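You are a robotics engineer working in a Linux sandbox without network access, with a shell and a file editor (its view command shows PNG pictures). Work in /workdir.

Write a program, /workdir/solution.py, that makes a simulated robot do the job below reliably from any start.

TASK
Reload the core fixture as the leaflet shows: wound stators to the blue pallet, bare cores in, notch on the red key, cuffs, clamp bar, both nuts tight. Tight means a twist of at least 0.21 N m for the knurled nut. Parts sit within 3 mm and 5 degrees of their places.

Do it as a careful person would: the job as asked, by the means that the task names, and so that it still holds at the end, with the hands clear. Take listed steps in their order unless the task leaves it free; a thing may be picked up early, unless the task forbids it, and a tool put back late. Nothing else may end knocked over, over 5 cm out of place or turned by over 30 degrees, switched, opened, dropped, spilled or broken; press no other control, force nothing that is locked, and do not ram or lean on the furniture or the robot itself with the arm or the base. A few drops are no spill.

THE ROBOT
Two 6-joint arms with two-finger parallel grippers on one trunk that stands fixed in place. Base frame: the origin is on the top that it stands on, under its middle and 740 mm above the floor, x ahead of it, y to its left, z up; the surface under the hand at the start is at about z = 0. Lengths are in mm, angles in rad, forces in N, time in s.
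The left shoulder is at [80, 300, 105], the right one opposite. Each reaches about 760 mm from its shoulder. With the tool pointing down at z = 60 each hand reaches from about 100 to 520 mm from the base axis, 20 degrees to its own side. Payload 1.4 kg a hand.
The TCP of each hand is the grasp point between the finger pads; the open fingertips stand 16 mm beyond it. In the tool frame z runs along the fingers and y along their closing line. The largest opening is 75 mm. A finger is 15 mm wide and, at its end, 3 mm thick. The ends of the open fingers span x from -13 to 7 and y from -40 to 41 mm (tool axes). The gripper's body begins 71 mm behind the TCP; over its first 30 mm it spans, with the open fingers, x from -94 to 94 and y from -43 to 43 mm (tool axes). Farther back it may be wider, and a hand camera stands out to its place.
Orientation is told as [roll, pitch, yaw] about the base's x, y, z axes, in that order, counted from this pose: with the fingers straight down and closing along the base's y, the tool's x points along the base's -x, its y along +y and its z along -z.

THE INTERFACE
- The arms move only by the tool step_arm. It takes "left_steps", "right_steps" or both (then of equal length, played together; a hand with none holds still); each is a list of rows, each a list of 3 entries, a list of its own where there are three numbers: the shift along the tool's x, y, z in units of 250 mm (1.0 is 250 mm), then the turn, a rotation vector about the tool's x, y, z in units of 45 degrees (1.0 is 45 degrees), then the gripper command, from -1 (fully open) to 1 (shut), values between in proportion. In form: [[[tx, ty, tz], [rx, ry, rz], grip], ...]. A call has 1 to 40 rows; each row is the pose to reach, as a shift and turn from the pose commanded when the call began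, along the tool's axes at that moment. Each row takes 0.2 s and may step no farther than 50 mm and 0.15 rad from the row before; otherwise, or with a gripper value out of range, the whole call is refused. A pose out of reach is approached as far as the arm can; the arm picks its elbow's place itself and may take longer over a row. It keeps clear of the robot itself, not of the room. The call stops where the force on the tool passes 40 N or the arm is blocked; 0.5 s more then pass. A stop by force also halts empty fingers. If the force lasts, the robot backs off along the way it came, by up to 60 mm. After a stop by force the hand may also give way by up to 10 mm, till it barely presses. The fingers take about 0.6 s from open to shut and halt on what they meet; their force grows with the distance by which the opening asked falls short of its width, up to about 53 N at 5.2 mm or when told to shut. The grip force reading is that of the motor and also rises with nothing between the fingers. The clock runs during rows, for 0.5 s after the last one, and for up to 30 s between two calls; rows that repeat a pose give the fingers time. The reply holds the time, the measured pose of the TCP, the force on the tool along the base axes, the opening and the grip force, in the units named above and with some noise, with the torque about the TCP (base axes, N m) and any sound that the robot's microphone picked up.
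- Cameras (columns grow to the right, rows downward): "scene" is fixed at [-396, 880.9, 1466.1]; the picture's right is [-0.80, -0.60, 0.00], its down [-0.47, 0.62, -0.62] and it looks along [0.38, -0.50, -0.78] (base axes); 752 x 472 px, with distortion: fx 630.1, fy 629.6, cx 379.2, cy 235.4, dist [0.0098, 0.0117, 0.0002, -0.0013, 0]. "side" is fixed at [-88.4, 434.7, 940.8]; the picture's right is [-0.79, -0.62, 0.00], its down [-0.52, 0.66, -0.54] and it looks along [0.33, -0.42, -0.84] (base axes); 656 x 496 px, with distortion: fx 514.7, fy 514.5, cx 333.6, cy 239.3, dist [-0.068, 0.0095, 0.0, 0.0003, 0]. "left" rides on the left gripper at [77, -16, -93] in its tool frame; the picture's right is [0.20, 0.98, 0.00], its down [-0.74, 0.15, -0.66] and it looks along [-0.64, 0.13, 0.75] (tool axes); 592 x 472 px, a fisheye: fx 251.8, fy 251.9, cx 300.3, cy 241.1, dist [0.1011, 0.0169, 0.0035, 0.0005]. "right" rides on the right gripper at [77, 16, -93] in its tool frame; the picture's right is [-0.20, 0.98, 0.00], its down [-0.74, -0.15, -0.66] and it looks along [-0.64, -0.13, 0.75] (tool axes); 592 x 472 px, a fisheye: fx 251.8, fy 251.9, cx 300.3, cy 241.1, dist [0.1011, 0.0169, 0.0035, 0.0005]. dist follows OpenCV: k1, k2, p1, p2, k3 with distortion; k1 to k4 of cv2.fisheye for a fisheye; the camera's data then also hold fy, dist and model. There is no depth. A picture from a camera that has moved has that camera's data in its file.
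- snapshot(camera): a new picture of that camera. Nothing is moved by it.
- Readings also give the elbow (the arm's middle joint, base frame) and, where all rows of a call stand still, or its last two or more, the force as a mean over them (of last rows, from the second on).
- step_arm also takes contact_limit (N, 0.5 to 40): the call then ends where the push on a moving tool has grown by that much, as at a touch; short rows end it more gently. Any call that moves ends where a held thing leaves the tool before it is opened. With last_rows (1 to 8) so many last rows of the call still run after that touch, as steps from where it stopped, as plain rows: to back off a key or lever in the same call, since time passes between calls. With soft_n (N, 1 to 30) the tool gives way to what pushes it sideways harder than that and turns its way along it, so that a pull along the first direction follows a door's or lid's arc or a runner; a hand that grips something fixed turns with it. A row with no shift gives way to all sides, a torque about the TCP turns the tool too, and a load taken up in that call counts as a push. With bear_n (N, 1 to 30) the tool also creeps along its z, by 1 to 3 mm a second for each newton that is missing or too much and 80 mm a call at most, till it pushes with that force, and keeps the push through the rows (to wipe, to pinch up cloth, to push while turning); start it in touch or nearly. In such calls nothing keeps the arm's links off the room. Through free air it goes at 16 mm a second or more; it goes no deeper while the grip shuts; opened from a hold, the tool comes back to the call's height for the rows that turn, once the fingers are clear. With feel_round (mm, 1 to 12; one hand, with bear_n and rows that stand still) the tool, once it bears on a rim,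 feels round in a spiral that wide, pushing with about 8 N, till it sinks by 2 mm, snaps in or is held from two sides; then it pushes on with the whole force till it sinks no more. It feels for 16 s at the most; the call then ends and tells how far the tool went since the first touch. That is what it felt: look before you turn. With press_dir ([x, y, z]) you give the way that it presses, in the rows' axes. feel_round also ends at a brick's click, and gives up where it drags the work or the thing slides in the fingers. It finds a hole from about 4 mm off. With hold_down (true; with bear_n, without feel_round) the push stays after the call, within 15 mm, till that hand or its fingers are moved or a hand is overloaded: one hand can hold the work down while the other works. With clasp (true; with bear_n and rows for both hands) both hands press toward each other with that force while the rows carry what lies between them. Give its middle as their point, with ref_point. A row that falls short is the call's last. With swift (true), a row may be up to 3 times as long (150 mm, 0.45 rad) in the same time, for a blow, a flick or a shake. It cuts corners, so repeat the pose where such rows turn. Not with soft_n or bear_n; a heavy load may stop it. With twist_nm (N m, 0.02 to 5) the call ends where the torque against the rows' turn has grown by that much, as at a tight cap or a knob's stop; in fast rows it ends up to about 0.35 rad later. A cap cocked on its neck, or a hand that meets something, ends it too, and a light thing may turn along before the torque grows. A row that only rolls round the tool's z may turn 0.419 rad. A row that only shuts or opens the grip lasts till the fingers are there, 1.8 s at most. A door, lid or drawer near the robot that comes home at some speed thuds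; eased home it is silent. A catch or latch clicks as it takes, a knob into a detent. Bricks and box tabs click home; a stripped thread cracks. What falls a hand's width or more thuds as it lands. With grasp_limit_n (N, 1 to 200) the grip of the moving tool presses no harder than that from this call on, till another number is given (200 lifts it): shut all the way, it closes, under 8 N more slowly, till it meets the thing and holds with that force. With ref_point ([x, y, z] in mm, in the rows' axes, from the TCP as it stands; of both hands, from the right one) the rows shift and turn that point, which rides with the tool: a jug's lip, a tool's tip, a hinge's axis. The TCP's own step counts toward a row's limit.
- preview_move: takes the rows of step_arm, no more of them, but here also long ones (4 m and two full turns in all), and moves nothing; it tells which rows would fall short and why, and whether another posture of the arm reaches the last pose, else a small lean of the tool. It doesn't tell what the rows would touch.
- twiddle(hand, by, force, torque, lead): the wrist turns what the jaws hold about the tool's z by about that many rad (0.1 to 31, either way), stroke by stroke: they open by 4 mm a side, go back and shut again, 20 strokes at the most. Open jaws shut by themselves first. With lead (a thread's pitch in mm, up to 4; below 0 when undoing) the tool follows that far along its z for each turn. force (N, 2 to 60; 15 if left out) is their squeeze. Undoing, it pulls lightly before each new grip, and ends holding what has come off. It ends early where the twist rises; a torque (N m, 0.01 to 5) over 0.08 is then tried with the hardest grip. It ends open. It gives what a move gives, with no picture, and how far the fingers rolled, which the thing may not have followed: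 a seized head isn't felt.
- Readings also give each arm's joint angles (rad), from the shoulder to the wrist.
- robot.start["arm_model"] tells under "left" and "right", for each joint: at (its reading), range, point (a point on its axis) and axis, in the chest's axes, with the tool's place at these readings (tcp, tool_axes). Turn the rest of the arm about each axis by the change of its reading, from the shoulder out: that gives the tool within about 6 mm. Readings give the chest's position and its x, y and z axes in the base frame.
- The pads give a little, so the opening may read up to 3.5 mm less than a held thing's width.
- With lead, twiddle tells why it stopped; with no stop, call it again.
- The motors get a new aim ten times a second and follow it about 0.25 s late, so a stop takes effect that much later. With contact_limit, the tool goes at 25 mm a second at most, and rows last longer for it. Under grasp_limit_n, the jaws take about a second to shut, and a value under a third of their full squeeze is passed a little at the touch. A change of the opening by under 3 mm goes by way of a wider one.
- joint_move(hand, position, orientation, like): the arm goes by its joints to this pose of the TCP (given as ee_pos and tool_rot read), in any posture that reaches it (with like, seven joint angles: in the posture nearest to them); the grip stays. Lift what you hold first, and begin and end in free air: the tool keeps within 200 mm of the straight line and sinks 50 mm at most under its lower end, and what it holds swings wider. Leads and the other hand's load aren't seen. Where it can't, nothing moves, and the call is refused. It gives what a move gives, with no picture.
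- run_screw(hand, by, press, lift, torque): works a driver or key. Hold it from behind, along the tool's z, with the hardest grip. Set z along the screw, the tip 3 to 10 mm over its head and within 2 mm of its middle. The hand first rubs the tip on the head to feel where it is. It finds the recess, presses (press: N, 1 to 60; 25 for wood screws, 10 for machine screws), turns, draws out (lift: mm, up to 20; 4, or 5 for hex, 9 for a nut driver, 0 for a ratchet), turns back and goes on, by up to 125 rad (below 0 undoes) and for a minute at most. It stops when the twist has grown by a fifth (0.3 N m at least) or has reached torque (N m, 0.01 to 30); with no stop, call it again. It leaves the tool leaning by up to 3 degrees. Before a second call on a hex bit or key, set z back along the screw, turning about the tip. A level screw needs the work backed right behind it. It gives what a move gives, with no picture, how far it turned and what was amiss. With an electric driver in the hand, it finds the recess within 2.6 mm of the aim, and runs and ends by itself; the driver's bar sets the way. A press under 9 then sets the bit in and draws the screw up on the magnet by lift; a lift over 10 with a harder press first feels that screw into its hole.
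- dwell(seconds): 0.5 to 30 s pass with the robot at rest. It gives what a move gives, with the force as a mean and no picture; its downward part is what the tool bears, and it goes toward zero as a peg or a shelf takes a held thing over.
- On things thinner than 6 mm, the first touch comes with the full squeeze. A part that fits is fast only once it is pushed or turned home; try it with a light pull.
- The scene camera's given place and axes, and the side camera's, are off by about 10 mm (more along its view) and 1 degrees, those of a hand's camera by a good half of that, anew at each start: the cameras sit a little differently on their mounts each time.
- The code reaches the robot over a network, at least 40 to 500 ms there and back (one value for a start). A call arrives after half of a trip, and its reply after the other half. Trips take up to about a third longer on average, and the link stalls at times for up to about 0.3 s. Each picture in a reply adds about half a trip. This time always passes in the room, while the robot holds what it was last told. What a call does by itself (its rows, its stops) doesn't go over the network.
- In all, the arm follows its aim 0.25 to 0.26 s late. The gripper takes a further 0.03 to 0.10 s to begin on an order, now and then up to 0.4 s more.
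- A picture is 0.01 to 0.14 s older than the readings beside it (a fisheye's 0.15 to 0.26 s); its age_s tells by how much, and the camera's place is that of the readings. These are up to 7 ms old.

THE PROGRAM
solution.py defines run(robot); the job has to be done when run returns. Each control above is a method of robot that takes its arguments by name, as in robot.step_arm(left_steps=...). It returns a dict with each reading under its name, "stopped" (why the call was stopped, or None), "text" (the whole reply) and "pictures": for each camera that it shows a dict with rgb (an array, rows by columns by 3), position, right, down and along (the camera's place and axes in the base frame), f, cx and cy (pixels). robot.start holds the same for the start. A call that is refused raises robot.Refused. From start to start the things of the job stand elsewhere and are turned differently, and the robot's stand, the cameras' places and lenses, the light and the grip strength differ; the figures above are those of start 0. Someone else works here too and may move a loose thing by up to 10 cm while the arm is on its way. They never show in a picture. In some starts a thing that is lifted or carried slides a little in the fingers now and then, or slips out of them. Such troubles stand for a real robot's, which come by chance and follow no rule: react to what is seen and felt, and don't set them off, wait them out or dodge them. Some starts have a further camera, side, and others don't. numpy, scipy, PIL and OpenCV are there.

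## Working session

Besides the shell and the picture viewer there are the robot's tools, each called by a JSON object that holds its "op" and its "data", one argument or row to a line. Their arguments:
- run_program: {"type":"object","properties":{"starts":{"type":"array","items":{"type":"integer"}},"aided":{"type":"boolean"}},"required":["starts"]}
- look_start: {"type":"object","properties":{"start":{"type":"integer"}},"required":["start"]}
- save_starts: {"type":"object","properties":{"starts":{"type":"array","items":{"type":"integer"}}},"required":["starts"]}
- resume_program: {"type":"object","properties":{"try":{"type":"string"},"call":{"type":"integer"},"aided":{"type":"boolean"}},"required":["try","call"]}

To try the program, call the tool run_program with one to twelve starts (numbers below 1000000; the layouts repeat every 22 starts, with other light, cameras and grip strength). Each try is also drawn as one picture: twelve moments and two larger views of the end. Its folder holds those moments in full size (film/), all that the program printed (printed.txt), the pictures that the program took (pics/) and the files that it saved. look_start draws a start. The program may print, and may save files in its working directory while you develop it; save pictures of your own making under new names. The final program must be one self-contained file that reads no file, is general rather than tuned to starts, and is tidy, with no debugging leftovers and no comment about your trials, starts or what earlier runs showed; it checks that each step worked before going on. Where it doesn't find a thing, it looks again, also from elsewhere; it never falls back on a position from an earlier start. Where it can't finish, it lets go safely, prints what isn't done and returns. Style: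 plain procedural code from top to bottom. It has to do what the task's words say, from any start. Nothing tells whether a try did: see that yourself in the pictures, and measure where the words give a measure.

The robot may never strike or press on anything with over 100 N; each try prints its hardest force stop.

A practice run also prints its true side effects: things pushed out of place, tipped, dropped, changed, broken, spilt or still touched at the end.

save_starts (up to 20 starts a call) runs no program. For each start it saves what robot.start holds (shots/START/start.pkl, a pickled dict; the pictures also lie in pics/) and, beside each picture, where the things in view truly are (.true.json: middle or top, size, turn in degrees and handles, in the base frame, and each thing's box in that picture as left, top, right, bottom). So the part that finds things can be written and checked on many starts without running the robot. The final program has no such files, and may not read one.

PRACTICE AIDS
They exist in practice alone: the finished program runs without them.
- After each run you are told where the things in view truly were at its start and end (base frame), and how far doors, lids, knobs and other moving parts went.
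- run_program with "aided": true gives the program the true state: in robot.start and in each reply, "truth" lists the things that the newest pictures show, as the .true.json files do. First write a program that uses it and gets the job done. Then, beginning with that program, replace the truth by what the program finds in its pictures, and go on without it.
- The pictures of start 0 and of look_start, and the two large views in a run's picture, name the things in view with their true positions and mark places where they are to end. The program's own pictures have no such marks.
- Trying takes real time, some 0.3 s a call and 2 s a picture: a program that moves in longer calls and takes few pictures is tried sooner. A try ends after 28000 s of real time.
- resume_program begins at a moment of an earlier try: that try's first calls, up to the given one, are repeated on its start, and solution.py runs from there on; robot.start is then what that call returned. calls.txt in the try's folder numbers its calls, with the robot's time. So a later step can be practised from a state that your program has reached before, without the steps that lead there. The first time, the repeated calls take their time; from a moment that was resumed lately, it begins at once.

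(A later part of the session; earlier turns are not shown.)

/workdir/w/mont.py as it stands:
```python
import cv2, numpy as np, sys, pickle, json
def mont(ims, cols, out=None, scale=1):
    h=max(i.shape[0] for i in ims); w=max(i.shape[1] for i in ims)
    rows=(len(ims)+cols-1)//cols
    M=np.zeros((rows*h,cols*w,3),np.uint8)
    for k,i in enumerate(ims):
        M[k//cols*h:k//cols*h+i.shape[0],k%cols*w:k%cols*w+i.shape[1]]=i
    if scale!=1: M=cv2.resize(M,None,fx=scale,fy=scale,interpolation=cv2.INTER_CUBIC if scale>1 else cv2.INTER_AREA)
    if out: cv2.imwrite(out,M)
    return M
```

View /workdir/w/a.png

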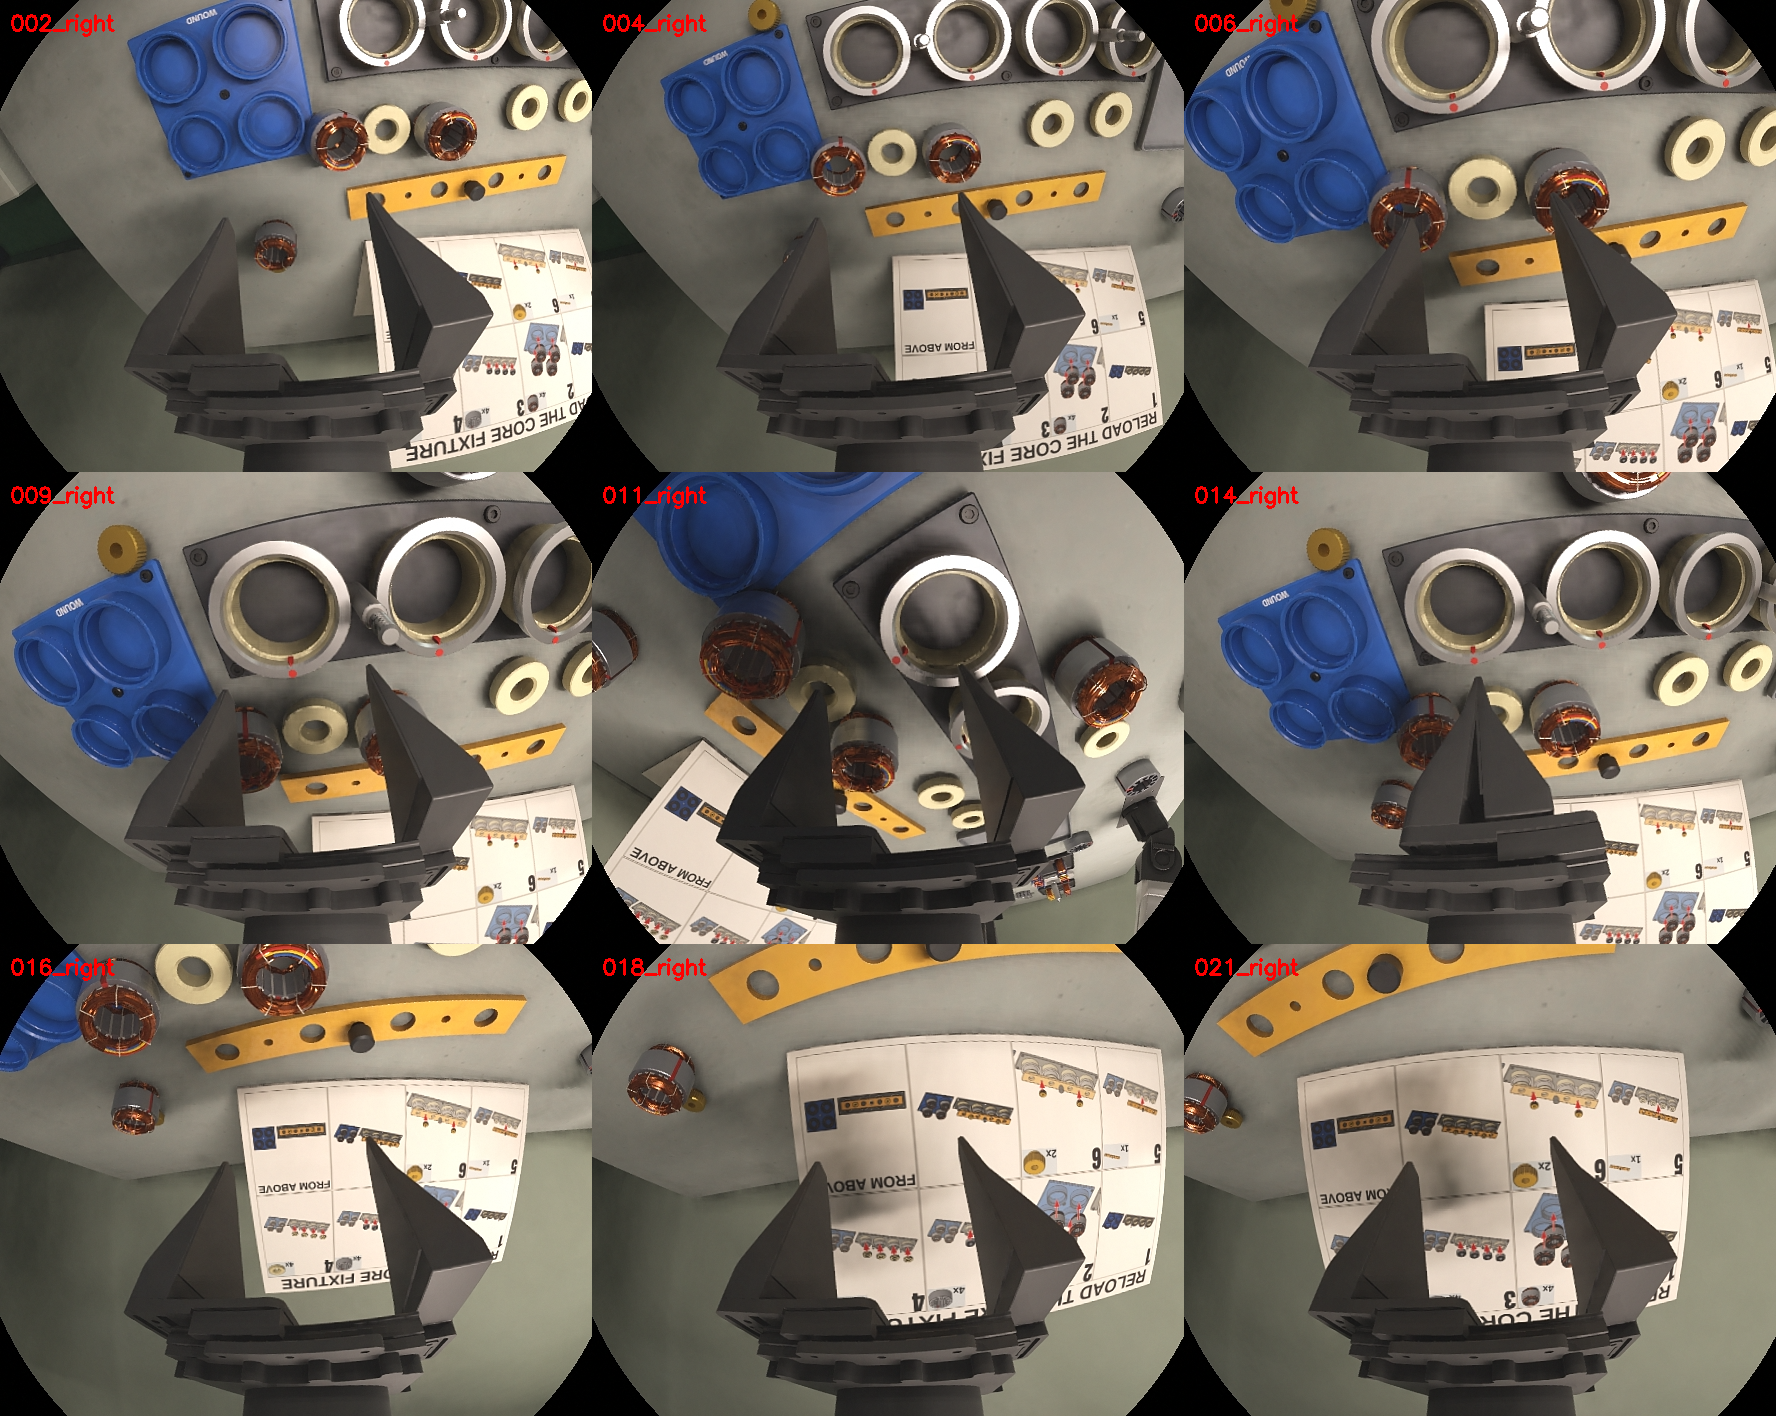

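View /workdir/w/b.png

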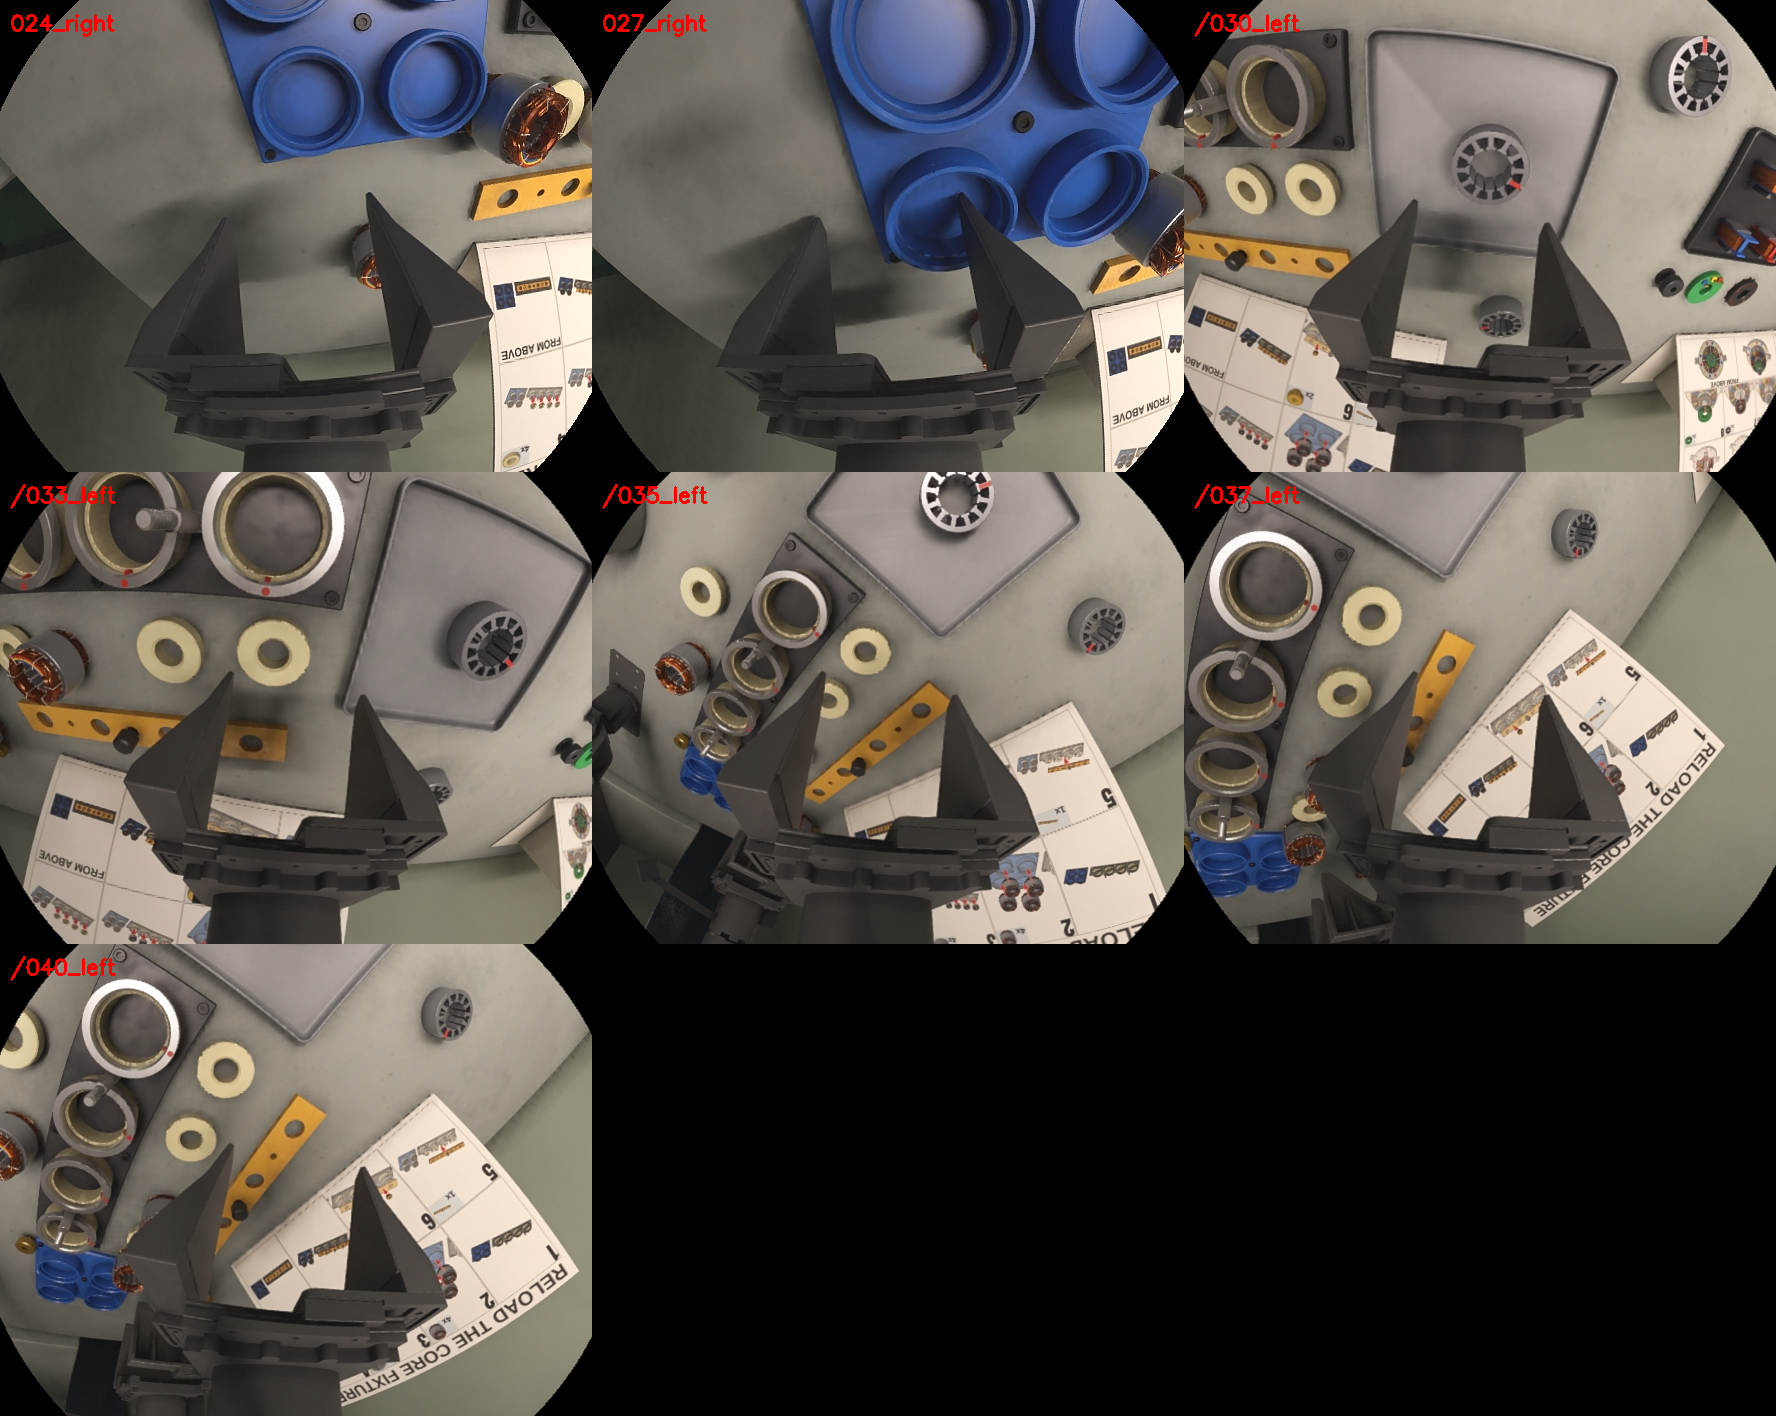

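```bash
cd /workdir; python3 -c "
import sys,glob; sys.path.insert(0,'w')
from mont import *
d='runs/003_start0/pics/'
def crop(f,x,y,w,h,s): return cv2.resize(cv2.imread(d+f+'.png')[y:y+h,x:x+w],None,fx=s,fy=s,interpolation=cv2.INTER_CUBIC)
a=crop('009_right',80,30,440,200,4); b=crop('033_left',0,0,440,200,4)
mont([a,b],1,'w/a.png')
a=crop('018_right',190,90,400,300,4)[::-1,::-1]
cv2.imwrite('w/b.png',a)
"
```

```text
(no output)
```

View /workdir/w/a.png

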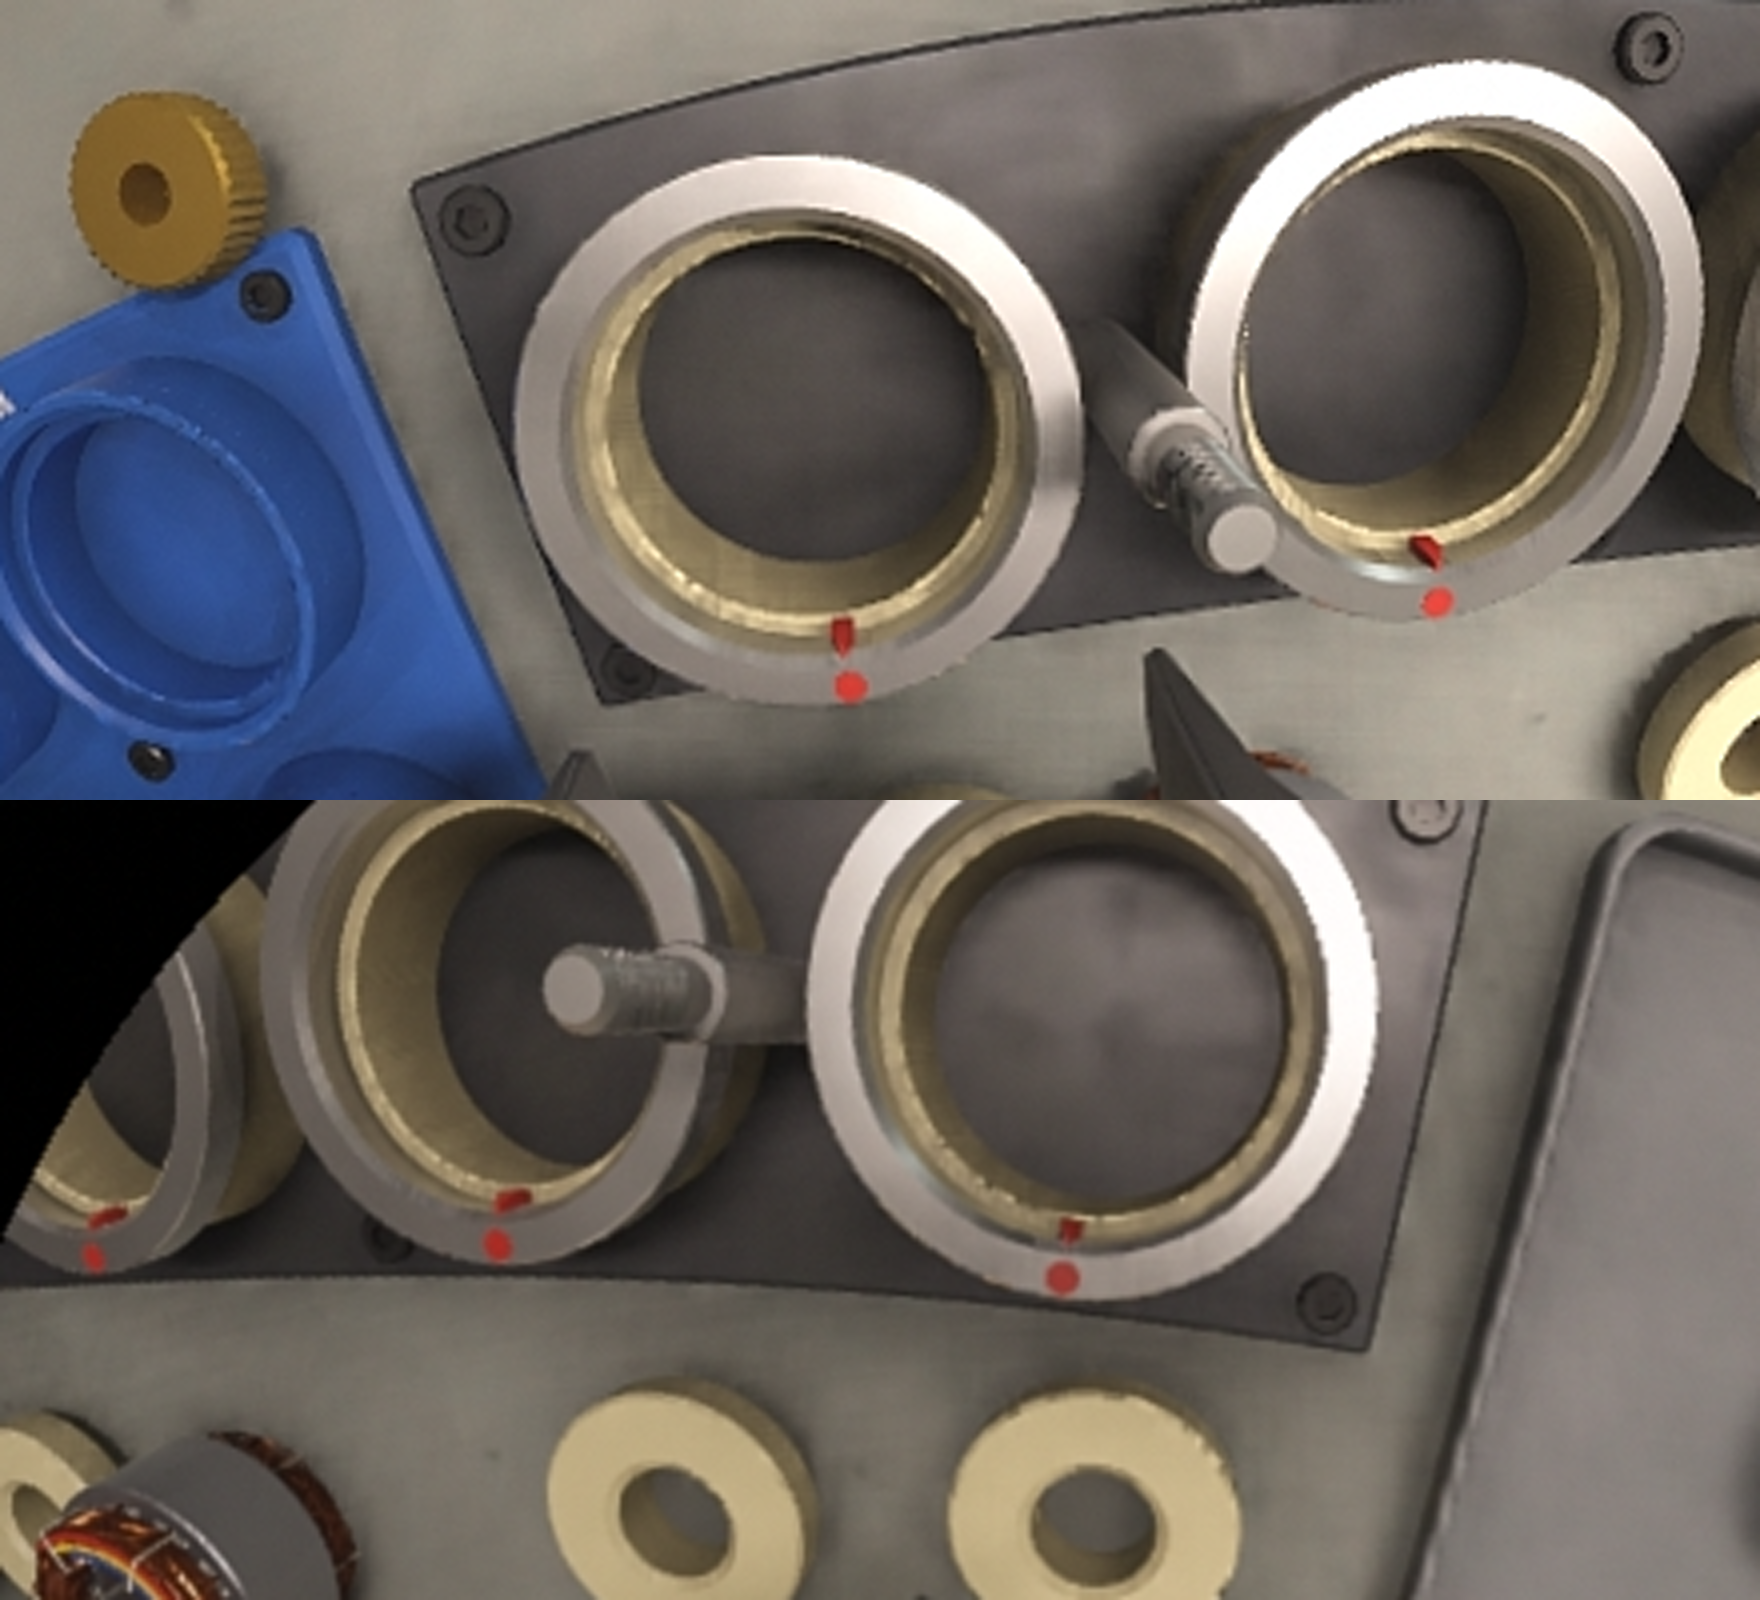

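View /workdir/w/b.png

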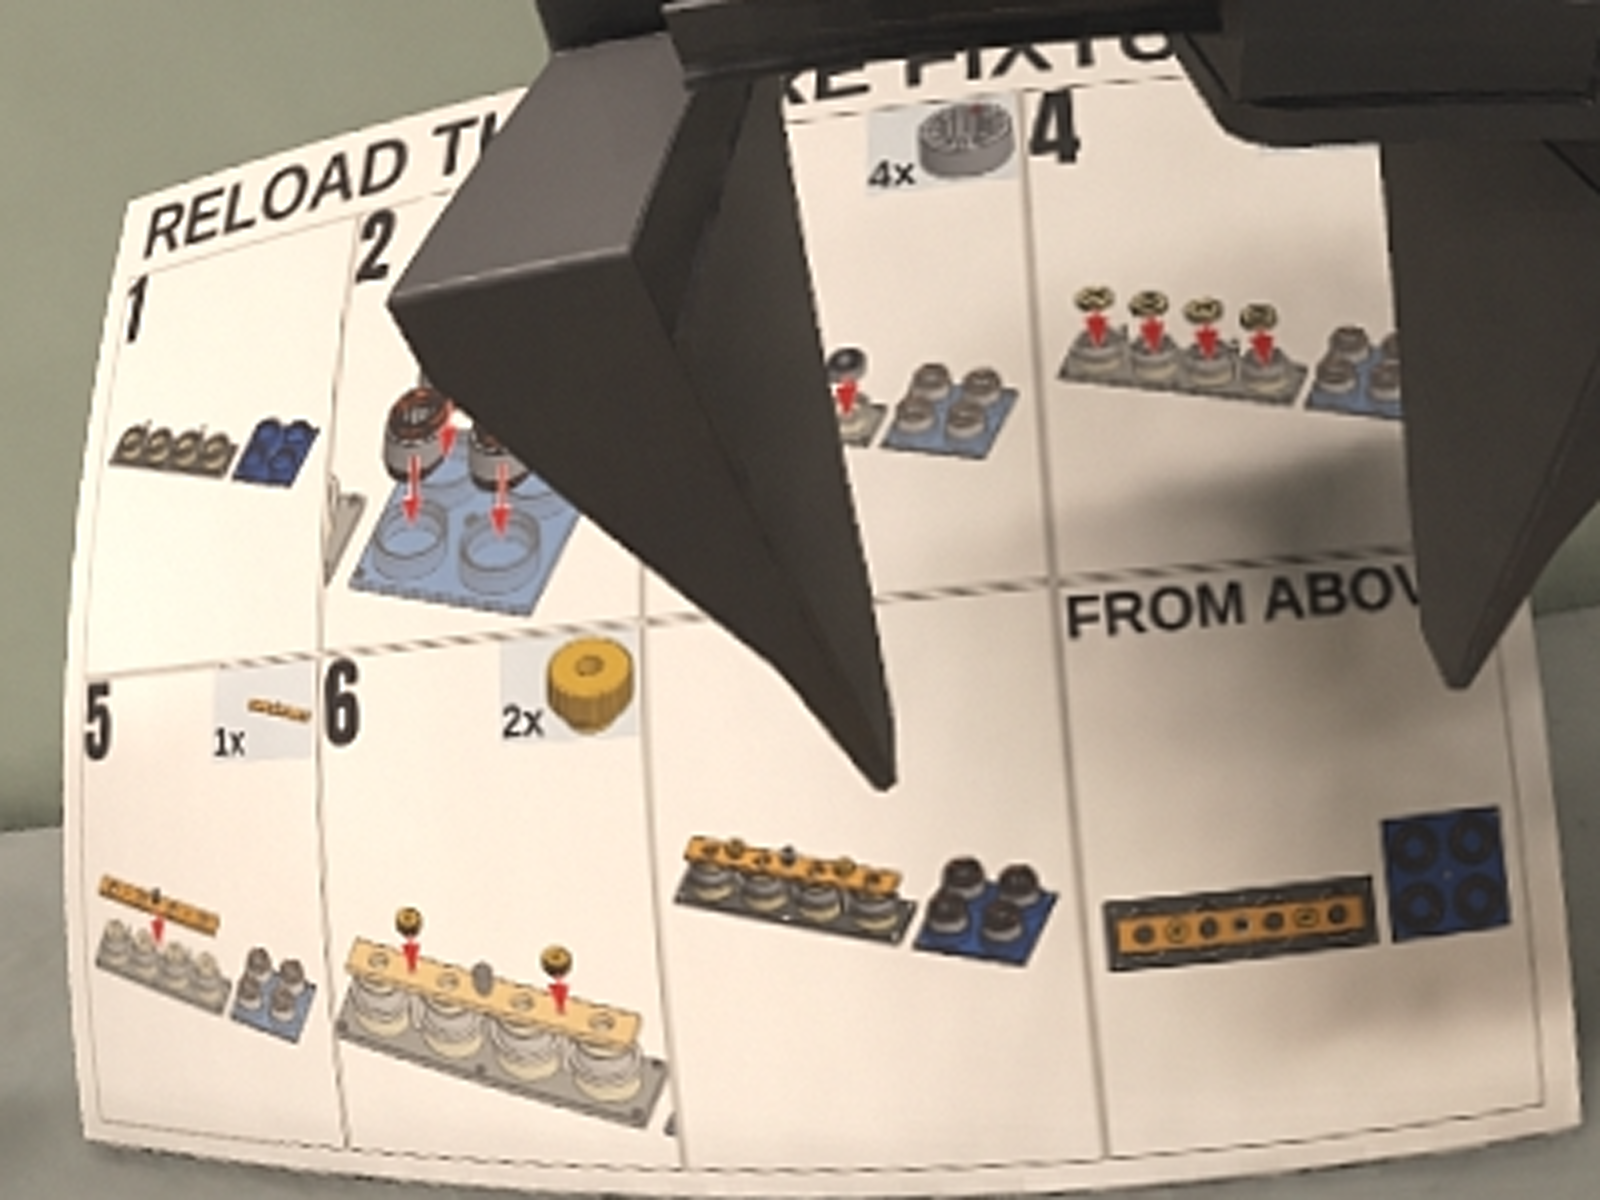

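{"op": "look_start", "data": {
  "start": 15
}}

```text
clock: 0.0
left_ee_pos: [397.3, 294.6, 115.2]
left_tool_rot: [-0.012, 0.012, 0.007]
left_contact_force: [0.9, -0.7, -1.2]
left_wrist_torque: [-0.01, -0.01, 0.04]
left_gripper_width: 75.0
left_grasp_force: 0.1
left_joint angles: [0.007, 0.438, 0.0, 1.33, 1.384, 1.557, 0.016]
left_elbow: [191.2, 301.0, 341.4]
right_ee_pos: [398.3, -294.5, 121.7]
right_tool_rot: [0.009, 0.019, -0.007]
right_contact_force: [-0.2, 0.2, -0.4]
right_wrist_torque: [0.0, 0.0, 0.04]
right_gripper_width: 75.1
right_grasp_force: 0.0
right_joint angles: [0.009, 0.454, 0.0, 1.283, 1.424, 1.56, 0.016]
right_elbow: [195.8, -299.2, 344.0]
chest position: [0.0, 0.1, 105.1]
chest axes: [[1.0, 0.0, 0.0], [0.0, 1.0, 0.0], [0.0, 0.0, 1.0]]
pictures: runs/004_start15/pics/000_scene.png, runs/004_start15/pics/000_right.png, runs/004_start15/pics/000_left.png, runs/004_start15/pics/000_side.png
```

View /workdir/runs/003_start0/film.png

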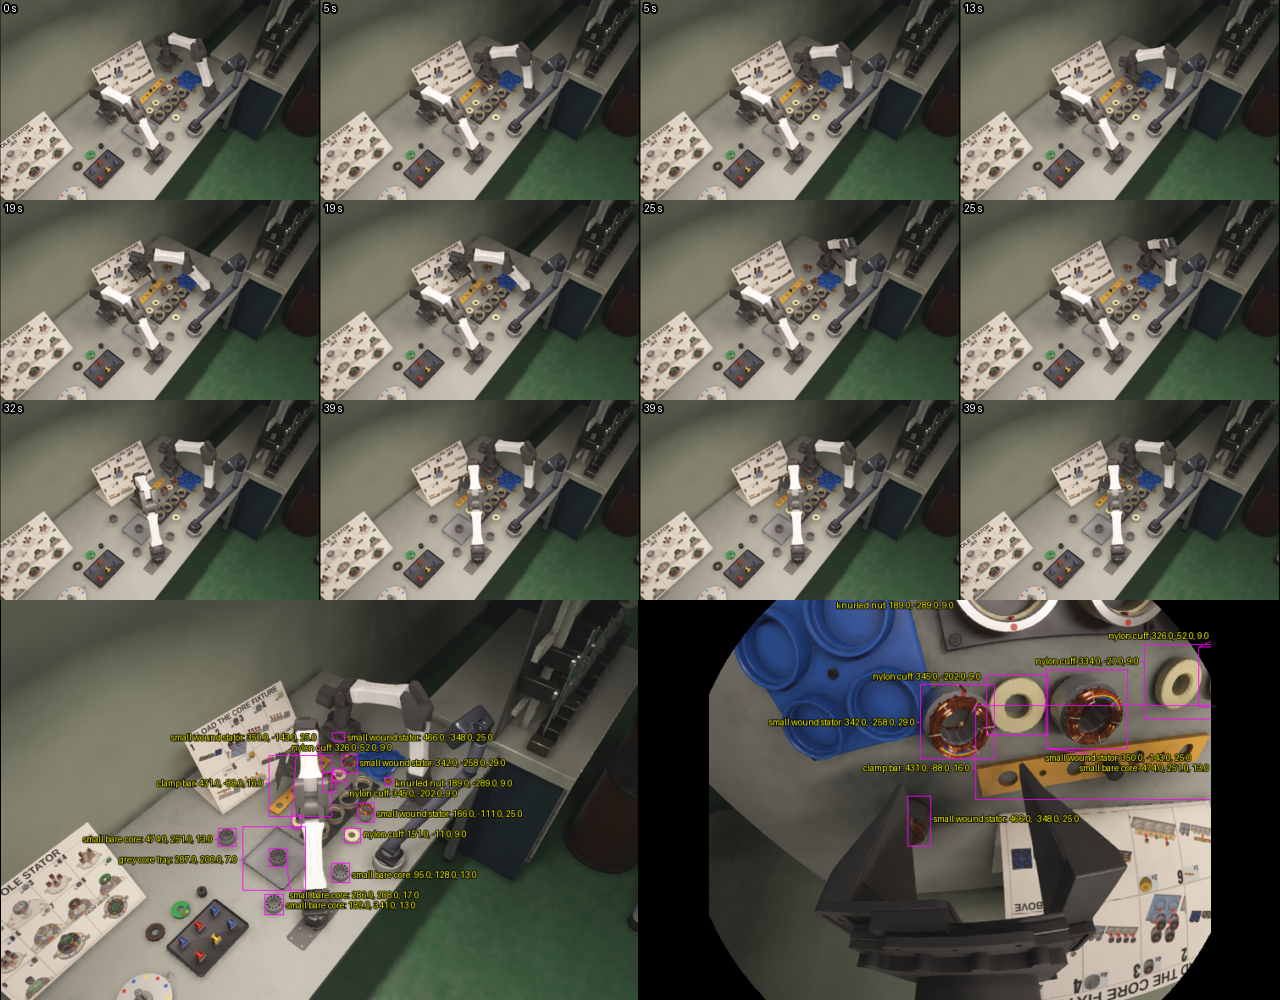

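```bash
cd /workdir; cat > w/cam.py <<'E'
import numpy as np, cv2, json, pickle
def project(c,P):
    P=np.asarray(P,float)
    R=np.array([c['right'],c['down'],c['along']],float)
    q=(P-np.array(c['position']))@R.T
    d=c['dist']
    if c['model']=='fisheye':
        r=np.hypot(q[...,0],q[...,1])+1e-9; t=np.arctan2(r,q[...,2]); t2=t*t
        s=t*(1+t2*(d[0]+t2*(d[1]+t2*(d[2]+t2*d[3]))))/r
        x,y=q[...,0]*s,q[...,1]*s
    else:
        a,b=q[...,0]/q[...,2],q[...,1]/q[...,2]; r2=a*a+b*b
        k=1+r2*(d[0]+r2*(d[1]+r2*d[4]))
        x=a*k+2*d[2]*a*b+d[3]*(r2+2*a*a); y=b*k+d[2]*(r2+2*b*b)+2*d[3]*a*b
    return np.stack([c['f']*x+c['cx'],c['fy']*y+c['cy']],-1)
def load(f):
    c=json.load(open(f+'.json')); c['bgr']=cv2.imread(f+'.png'); return c
def top(c,x0=0,x1=650,y0=-650,y1=650,z=0,s=0.5):
    X,Y=np.meshgrid(np.arange(x1,x0,-1/s),np.arange(y1,y0,-1/s),indexing='ij')
    uv=project(c,np.stack([X,Y,X*0+z],-1)).astype(np.float32)
    return cv2.remap(c['bgr'],uv[...,0],uv[...,1],cv2.INTER_LINEAR)
E
python3 -c "
import sys,glob; sys.path.insert(0,'w')
from mont import *; from cam import *
ims=[]
for s in range(6,22):
    cs=[load(f'shots/{s}/pics/000_{n}') for n in ('scene','side')]
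    c=max(cs,key=lambda c:-c['along'][2])
    im=top(c,x0=-30,s=0.38); cv2.putText(im,str(s),(10,30),0,0.7,(0,0,255),2); ims.append(im)
mont(ims,4,'w/a.png')
"
```

```text
(no output)
```

View /workdir/w/a.png

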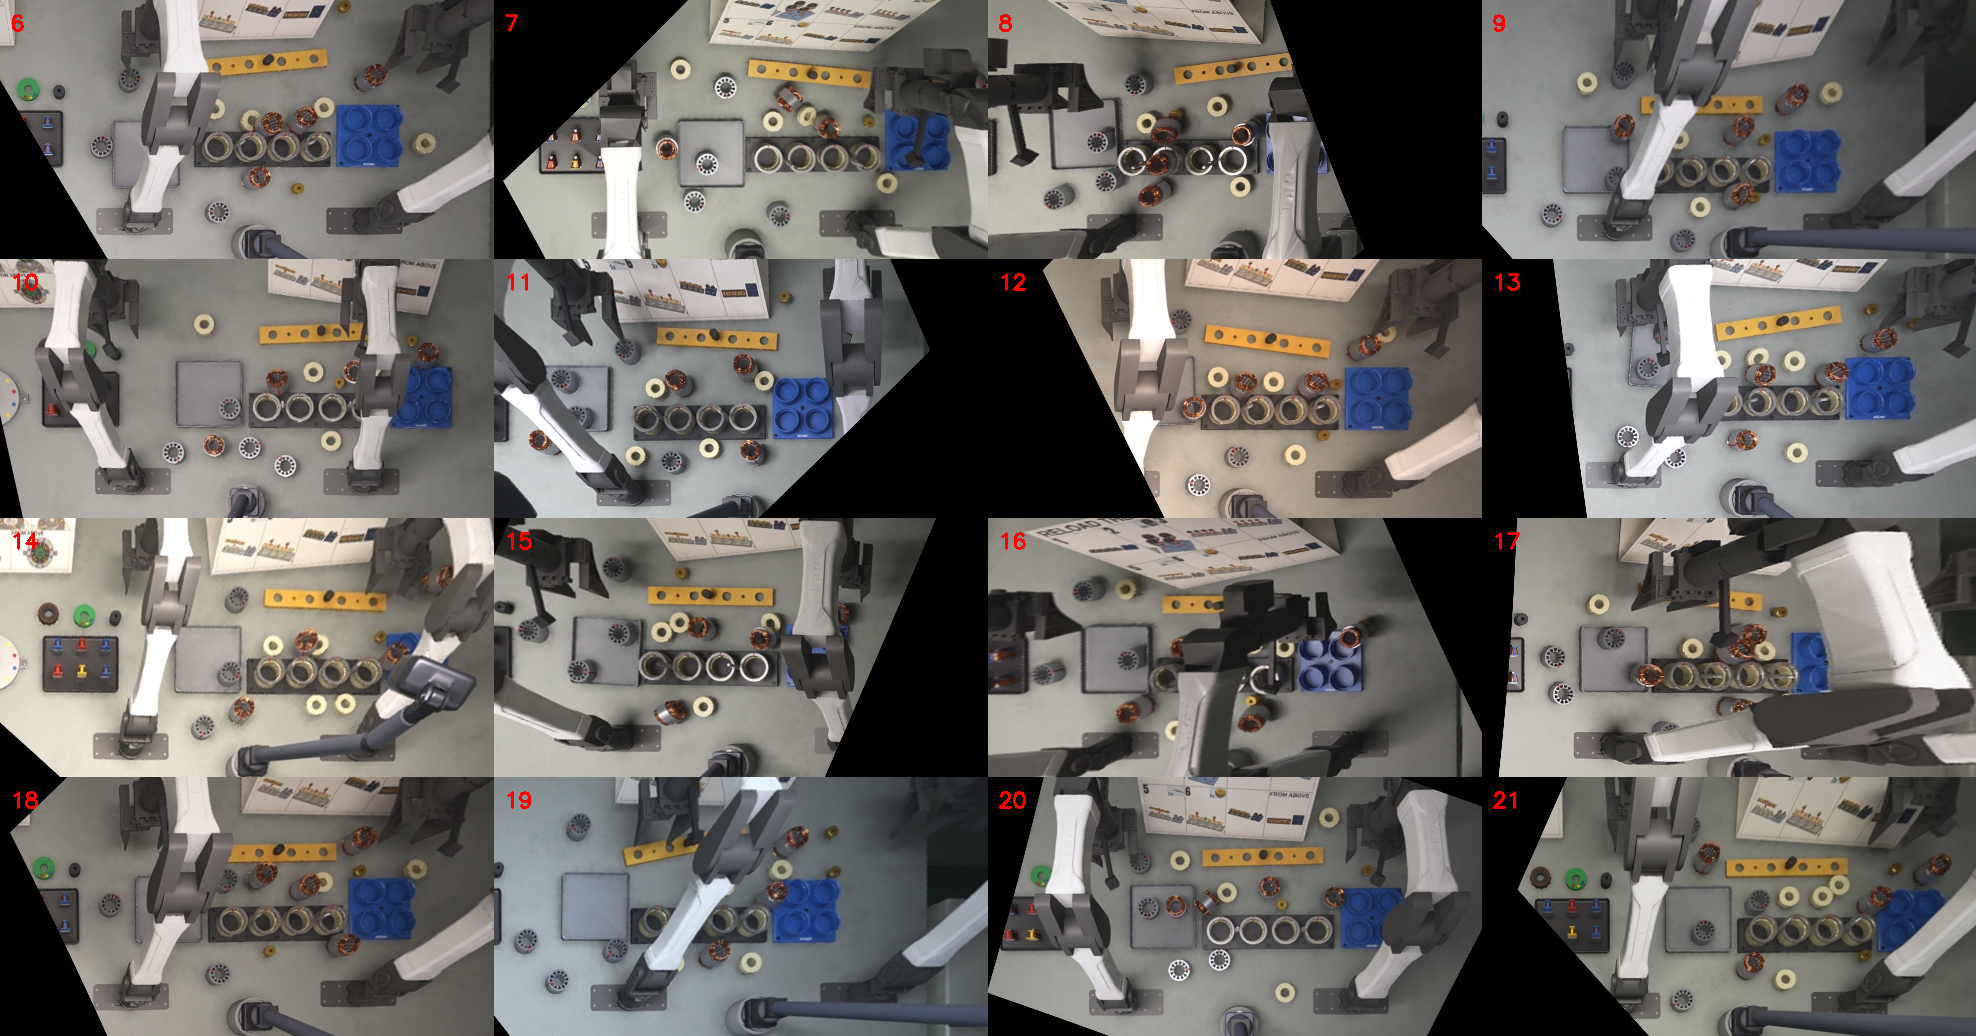

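```bash
cd /workdir; cat > w/k0.py <<'E'
import pickle, numpy as np
from scipy.spatial.transform import Rotation as Rot
np.set_printoptions(precision=3,suppress=True,linewidth=150)
for s in (0,1,7):
  d=pickle.load(open(f'shots/{s}/start.pkl','rb'))
  for h in ('left','right'):
    m=d['arm_model'][h]
    q0=np.array(m['at']); qn=np.array([0,0,0,np.pi/2,np.pi/2,np.pi/2,0])
    R=np.eye(3); t=np.zeros(3)
    print(s,h, d['chest position'])
    for i in range(7):
        if i==2: continue
        p=R@np.array(m['point'][i])+t; a=R@np.array(m['axis'][i]); a/=np.linalg.norm(a)
        if s==0: print('  ',i,p,a)
        Q=Rot.from_rotvec(a*(qn[i]-q0[i])).as_matrix()
        R=Q@R; t=Q@(t-p)+p
    print('  tcp',R@np.array(m['tcp'])+t, (R@np.array(m['tool_axes']).T).T.ravel())
    c=d['pictures'][h]
    Rt=Rot.from_euler('xyz',d[h+'_tool_rot']).as_matrix()@np.diag([-1,1,-1])
    print('  cam',Rt.T@(c['position']-d[h+'_ee_pos']),Rt.T@c['right'],Rt.T@c['down'],Rt.T@c['along'],c['f'],c['cx'],c['cy'],c['dist'],c['rgb'].shape)
for s in range(26):
  d=pickle.load(open(f'shots/{s}/start.pkl','rb')); o=[]
  for h in ('left','right'):
    c=d['pictures'][h]
    Rt=Rot.from_euler('xyz',d[h+'_tool_rot']).as_matrix()@np.diag([-1,1,-1])
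    o+=[Rt.T@(c['position']-d[h+'_ee_pos']),Rt.T@c['along'],c['f'],c['rgb'].shape[:2]]
  print(s,*o,list(d['pictures']))
E
python3 w/k0.py
```

```text
0 left [0.1, -0.1, 105.0]
   0 [ 60.  300.  -40.9] [ 0.  0. -1.]
   1 [ 80.001 300.006   0.   ] [0. 1. 0.]
   3 [ 79.983 299.967 264.061] [ 0.  1. -0.]
   4 [324.982 299.962 324.038] [ 0.  1. -0.]
   5 [364.487 299.96  250.061] [ 1. -0. -0.]
   6 [324.968 299.964 214.73 ] [ 0. -0.  1.]
  tcp [280.993 299.975  83.737] [-1.  0.  0.  0.  1.  0. -0.  0. -1.]
  cam [ 77.183 -14.315 -93.708] [0.204 0.979 0.001] [-0.74   0.155 -0.655] [-0.641  0.133  0.756] 251.8 300.3 241.1 [0.101 0.017 0.004 0.001] (472, 592, 3)
0 right [0.1, -0.1, 105.0]
   0 [  60.  -300.   -40.9] [0. 0. 1.]
   1 [  80.001 -299.964    0.   ] [0. 1. 0.]
   3 [  79.956 -300.005  264.018] [ 0.  1. -0.]
   4 [ 324.932 -299.967  324.055] [0. 1. 0.]
   5 [ 364.432 -299.98   250.033] [-1. -0.  0.]
   6 [ 324.943 -299.984  214.737] [ 0.  0. -1.]
  tcp [ 280.932 -299.946   83.737] [-1.  0.  0.  0.  1.  0.  0.  0. -1.]
  cam [ 77.686  16.168 -94.075] [-0.203  0.979  0.001] [-0.739 -0.152 -0.656] [-0.642 -0.134  0.754] 251.8 300.3 241.1 [0.101 0.017 0.004 0.001] (472, 592, 3)
1 left [0.0, -0.1, 105.1]
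  tcp [280.993 299.974  83.787] [-1.  0. -0.  0.  1. -0.  0. -0. -1.]
  cam [ 76.38  -17.187 -93.659] [ 0.204  0.979 -0.   ] [-0.738  0.154 -0.657] [-0.643  0.134  0.754] 251.8 300.3 241.1 [0.101 0.017 0.004 0.001] (472, 592, 3)
1 right [0.0, -0.1, 105.1]
  tcp [ 280.972 -300.007   83.723] [-1. -0.  0. -0.  1.  0. -0. -0. -1.]
  cam [ 77.376  16.089 -93.889] [-0.203  0.979 -0.   ] [-0.738 -0.153 -0.658] [-0.644 -0.133  0.753] 251.8 300.3 241.1 [0.101 0.017 0.004 0.001] (472, 592, 3)
7 left [0.1, 0.0, 105.1]
  tcp [280.972 300.057  83.725] [-1.  0.  0. -0.  1. -0. -0.  0. -1.]
  cam [ 76.496 -15.867 -93.599] [0.203 0.979 0.001] [-0.738  0.153 -0.657] [-0.644  0.133  0.754] 251.8 300.3 241.1 [0.101 0.017 0.004 0.001] (472, 592, 3)
7 right [0.1, 0.0, 105.1]
  tcp [ 280.98  -300.046   83.712] [-1. -0.  0.  0.  1. -0.  0. -0. -1.]
  cam [ 77.181  16.253 -94.062] [-0.203  0.979 -0.001] [-0.738 -0.153 -0.657] [-0.643 -0.133  0.754] 251.8 300.3 241.1 [0.101 0.017 0.004 0.001] (472, 592, 3)
0 [ 77.183 -14.315 -93.708] [-0.641  0.133  0.756] 251.8 (472, 592) [ 77.686  16.168 -94.075] [-0.642 -0.134  0.754] 251.8 (472, 592) ['scene', 'right', 'left', 'side']
1 [ 76.38  -17.187 -93.659] [-0.643  0.134  0.754] 251.8 (472, 592) [ 77.376  16.089 -93.889] [-0.644 -0.133  0.753] 251.8 (472, 592) ['scene', 'right', 'left', 'side']
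2 [ 78.752 -16.591 -93.456] [-0.642  0.134  0.755] 251.8 (472, 592) [ 77.466  15.829 -94.162] [-0.643 -0.133  0.754] 251.8 (472, 592) ['scene', 'right', 'left', 'side']
3 [ 78.639 -15.146 -93.511] [-0.644  0.135  0.753] 251.8 (472, 592) [ 77.759  16.461 -93.777] [-0.644 -0.132  0.753] 251.8 (472, 592) ['scene', 'right', 'left', 'side']
4 [ 74.222 -15.401 -91.313] [-0.643  0.132  0.755] 251.8 (472, 592) [ 77.087  16.362 -93.844] [-0.642 -0.133  0.755] 251.8 (472, 592) ['scene', 'right', 'left', 'side']
5 [ 77.637 -17.875 -93.378] [-0.644  0.135  0.753] 251.8 (472, 592) [ 77.576  15.767 -93.905] [-0.643 -0.132  0.754] 251.8 (472, 592) ['scene', 'right', 'left', 'side']
6 [ 78.026 -17.651 -93.553] [-0.642  0.133  0.755] 251.8 (472, 592) [ 77.492  15.82  -94.004] [-0.644 -0.134  0.754] 251.8 (472, 592) ['scene', 'right', 'left', 'side']
7 [ 76.496 -15.867 -93.599] [-0.644  0.133  0.754] 251.8 (472, 592) [ 77.181  16.253 -94.062] [-0.643 -0.133  0.754] 251.8 (472, 592) ['scene', 'right', 'left', 'side']
8 [ 78.322 -14.757 -93.351] [-0.643  0.132  0.754] 251.8 (472, 592) [ 77.76   15.968 -93.897] [-0.643 -0.134  0.754] 251.8 (472, 592) ['scene', 'right', 'left', 'side']
9 [ 76.352 -15.703 -93.65 ] [-0.643  0.134  0.754] 251.8 (472, 592) [ 77.214  16.156 -94.212] [-0.642 -0.134  0.755] 251.8 (472, 592) ['scene', 'right', 'left', 'side']
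10 [ 77.113 -14.857 -93.69 ] [-0.643  0.131  0.755] 251.8 (472, 592) [ 77.702  16.347 -93.932] [-0.643 -0.135  0.754] 251.8 (472, 592) ['scene', 'right', 'left', 'side']
11 [ 78.703 -16.114 -93.631] [-0.642  0.131  0.755] 251.8 (472, 592) [ 77.672  15.969 -94.05 ] [-0.643 -0.135  0.754] 251.8 (472, 592) ['scene', 'right', 'left', 'side']
12 [ 77.504 -14.542 -93.585] [-0.643  0.133  0.754] 251.8 (472, 592) [ 77.311  16.3   -93.959] [-0.643 -0.133  0.755] 251.8 (472, 592) ['scene', 'right', 'left', 'side']
13 [ 79.085 -15.689 -93.532] [-0.643  0.136  0.754] 251.8 (472, 592) [ 77.829  16.147 -94.216] [-0.644 -0.132  0.754] 251.8 (472, 592) ['scene', 'right', 'left', 'side']
14 [ 76.536 -17.008 -93.348] [-0.643  0.132  0.754] 251.8 (472, 592) [ 77.209  15.813 -93.997] [-0.642 -0.133  0.755] 251.8 (472, 592) ['scene', 'right', 'left', 'side']
15 [ 76.743 -17.094 -93.487] [-0.643  0.132  0.755] 251.8 (472, 592) [ 77.011  15.822 -94.115] [-0.642 -0.134  0.755] 251.8 (472, 592) ['scene', 'right', 'left', 'side']
16 [ 76.296 -15.027 -93.382] [-0.643  0.133  0.754] 251.8 (472, 592) [ 77.178  16.43  -94.211] [-0.642 -0.133  0.755] 251.8 (472, 592) ['scene', 'right', 'left', 'side']
17 [ 78.    -16.753 -93.554] [-0.642  0.132  0.755] 251.8 (472, 592) [ 77.452  15.692 -93.787] [-0.642 -0.133  0.755] 251.8 (472, 592) ['scene', 'right', 'left', 'side']
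18 [ 77.373 -17.183 -93.464] [-0.643  0.132  0.755] 251.8 (472, 592) [ 77.401  16.002 -94.01 ] [-0.643 -0.134  0.754] 251.8 (472, 592) ['scene', 'right', 'left', 'side']
19 [ 78.187 -15.116 -93.594] [-0.643  0.131  0.754] 251.8 (472, 592) [ 77.832  16.093 -93.933] [-0.644 -0.134  0.754] 251.8 (472, 592) ['scene', 'right', 'left', 'side']
20 [ 78.117 -14.728 -93.804] [-0.643  0.134  0.754] 251.8 (472, 592) [ 77.863  16.162 -93.977] [-0.644 -0.133  0.753] 251.8 (472, 592) ['scene', 'right', 'left', 'side']
21 [ 76.663 -17.273 -93.586] [-0.644  0.132  0.754] 251.8 (472, 592) [ 77.117  16.12  -94.086] [-0.643 -0.134  0.754] 251.8 (472, 592) ['scene', 'right', 'left', 'side']
22 [ 78.683 -16.41  -93.596] [-0.643  0.134  0.754] 251.8 (472, 592) [ 77.588  16.067 -93.954] [-0.643 -0.132  0.755] 251.8 (472, 592) ['scene', 'right', 'left', 'side']
23 [ 78.873 -15.777 -93.449] [-0.643  0.134  0.754] 251.8 (472, 592) [ 78.003  15.81  -94.129] [-0.644 -0.133  0.754] 251.8 (472, 592) ['scene', 'right', 'left', 'side']
24 [ 76.737 -14.897 -93.279] [-0.642  0.135  0.755] 251.8 (472, 592) [ 77.547  16.4   -93.854] [-0.643 -0.133  0.754] 251.8 (472, 592) ['scene', 'right', 'left', 'side']
25 [ 78.056 -14.768 -93.4  ] [-0.643  0.132  0.755] 251.8 (472, 592) [ 77.674  16.158 -94.118] [-0.643 -0.134  0.754] 251.8 (472, 592) ['scene', 'right', 'left', 'side']
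```

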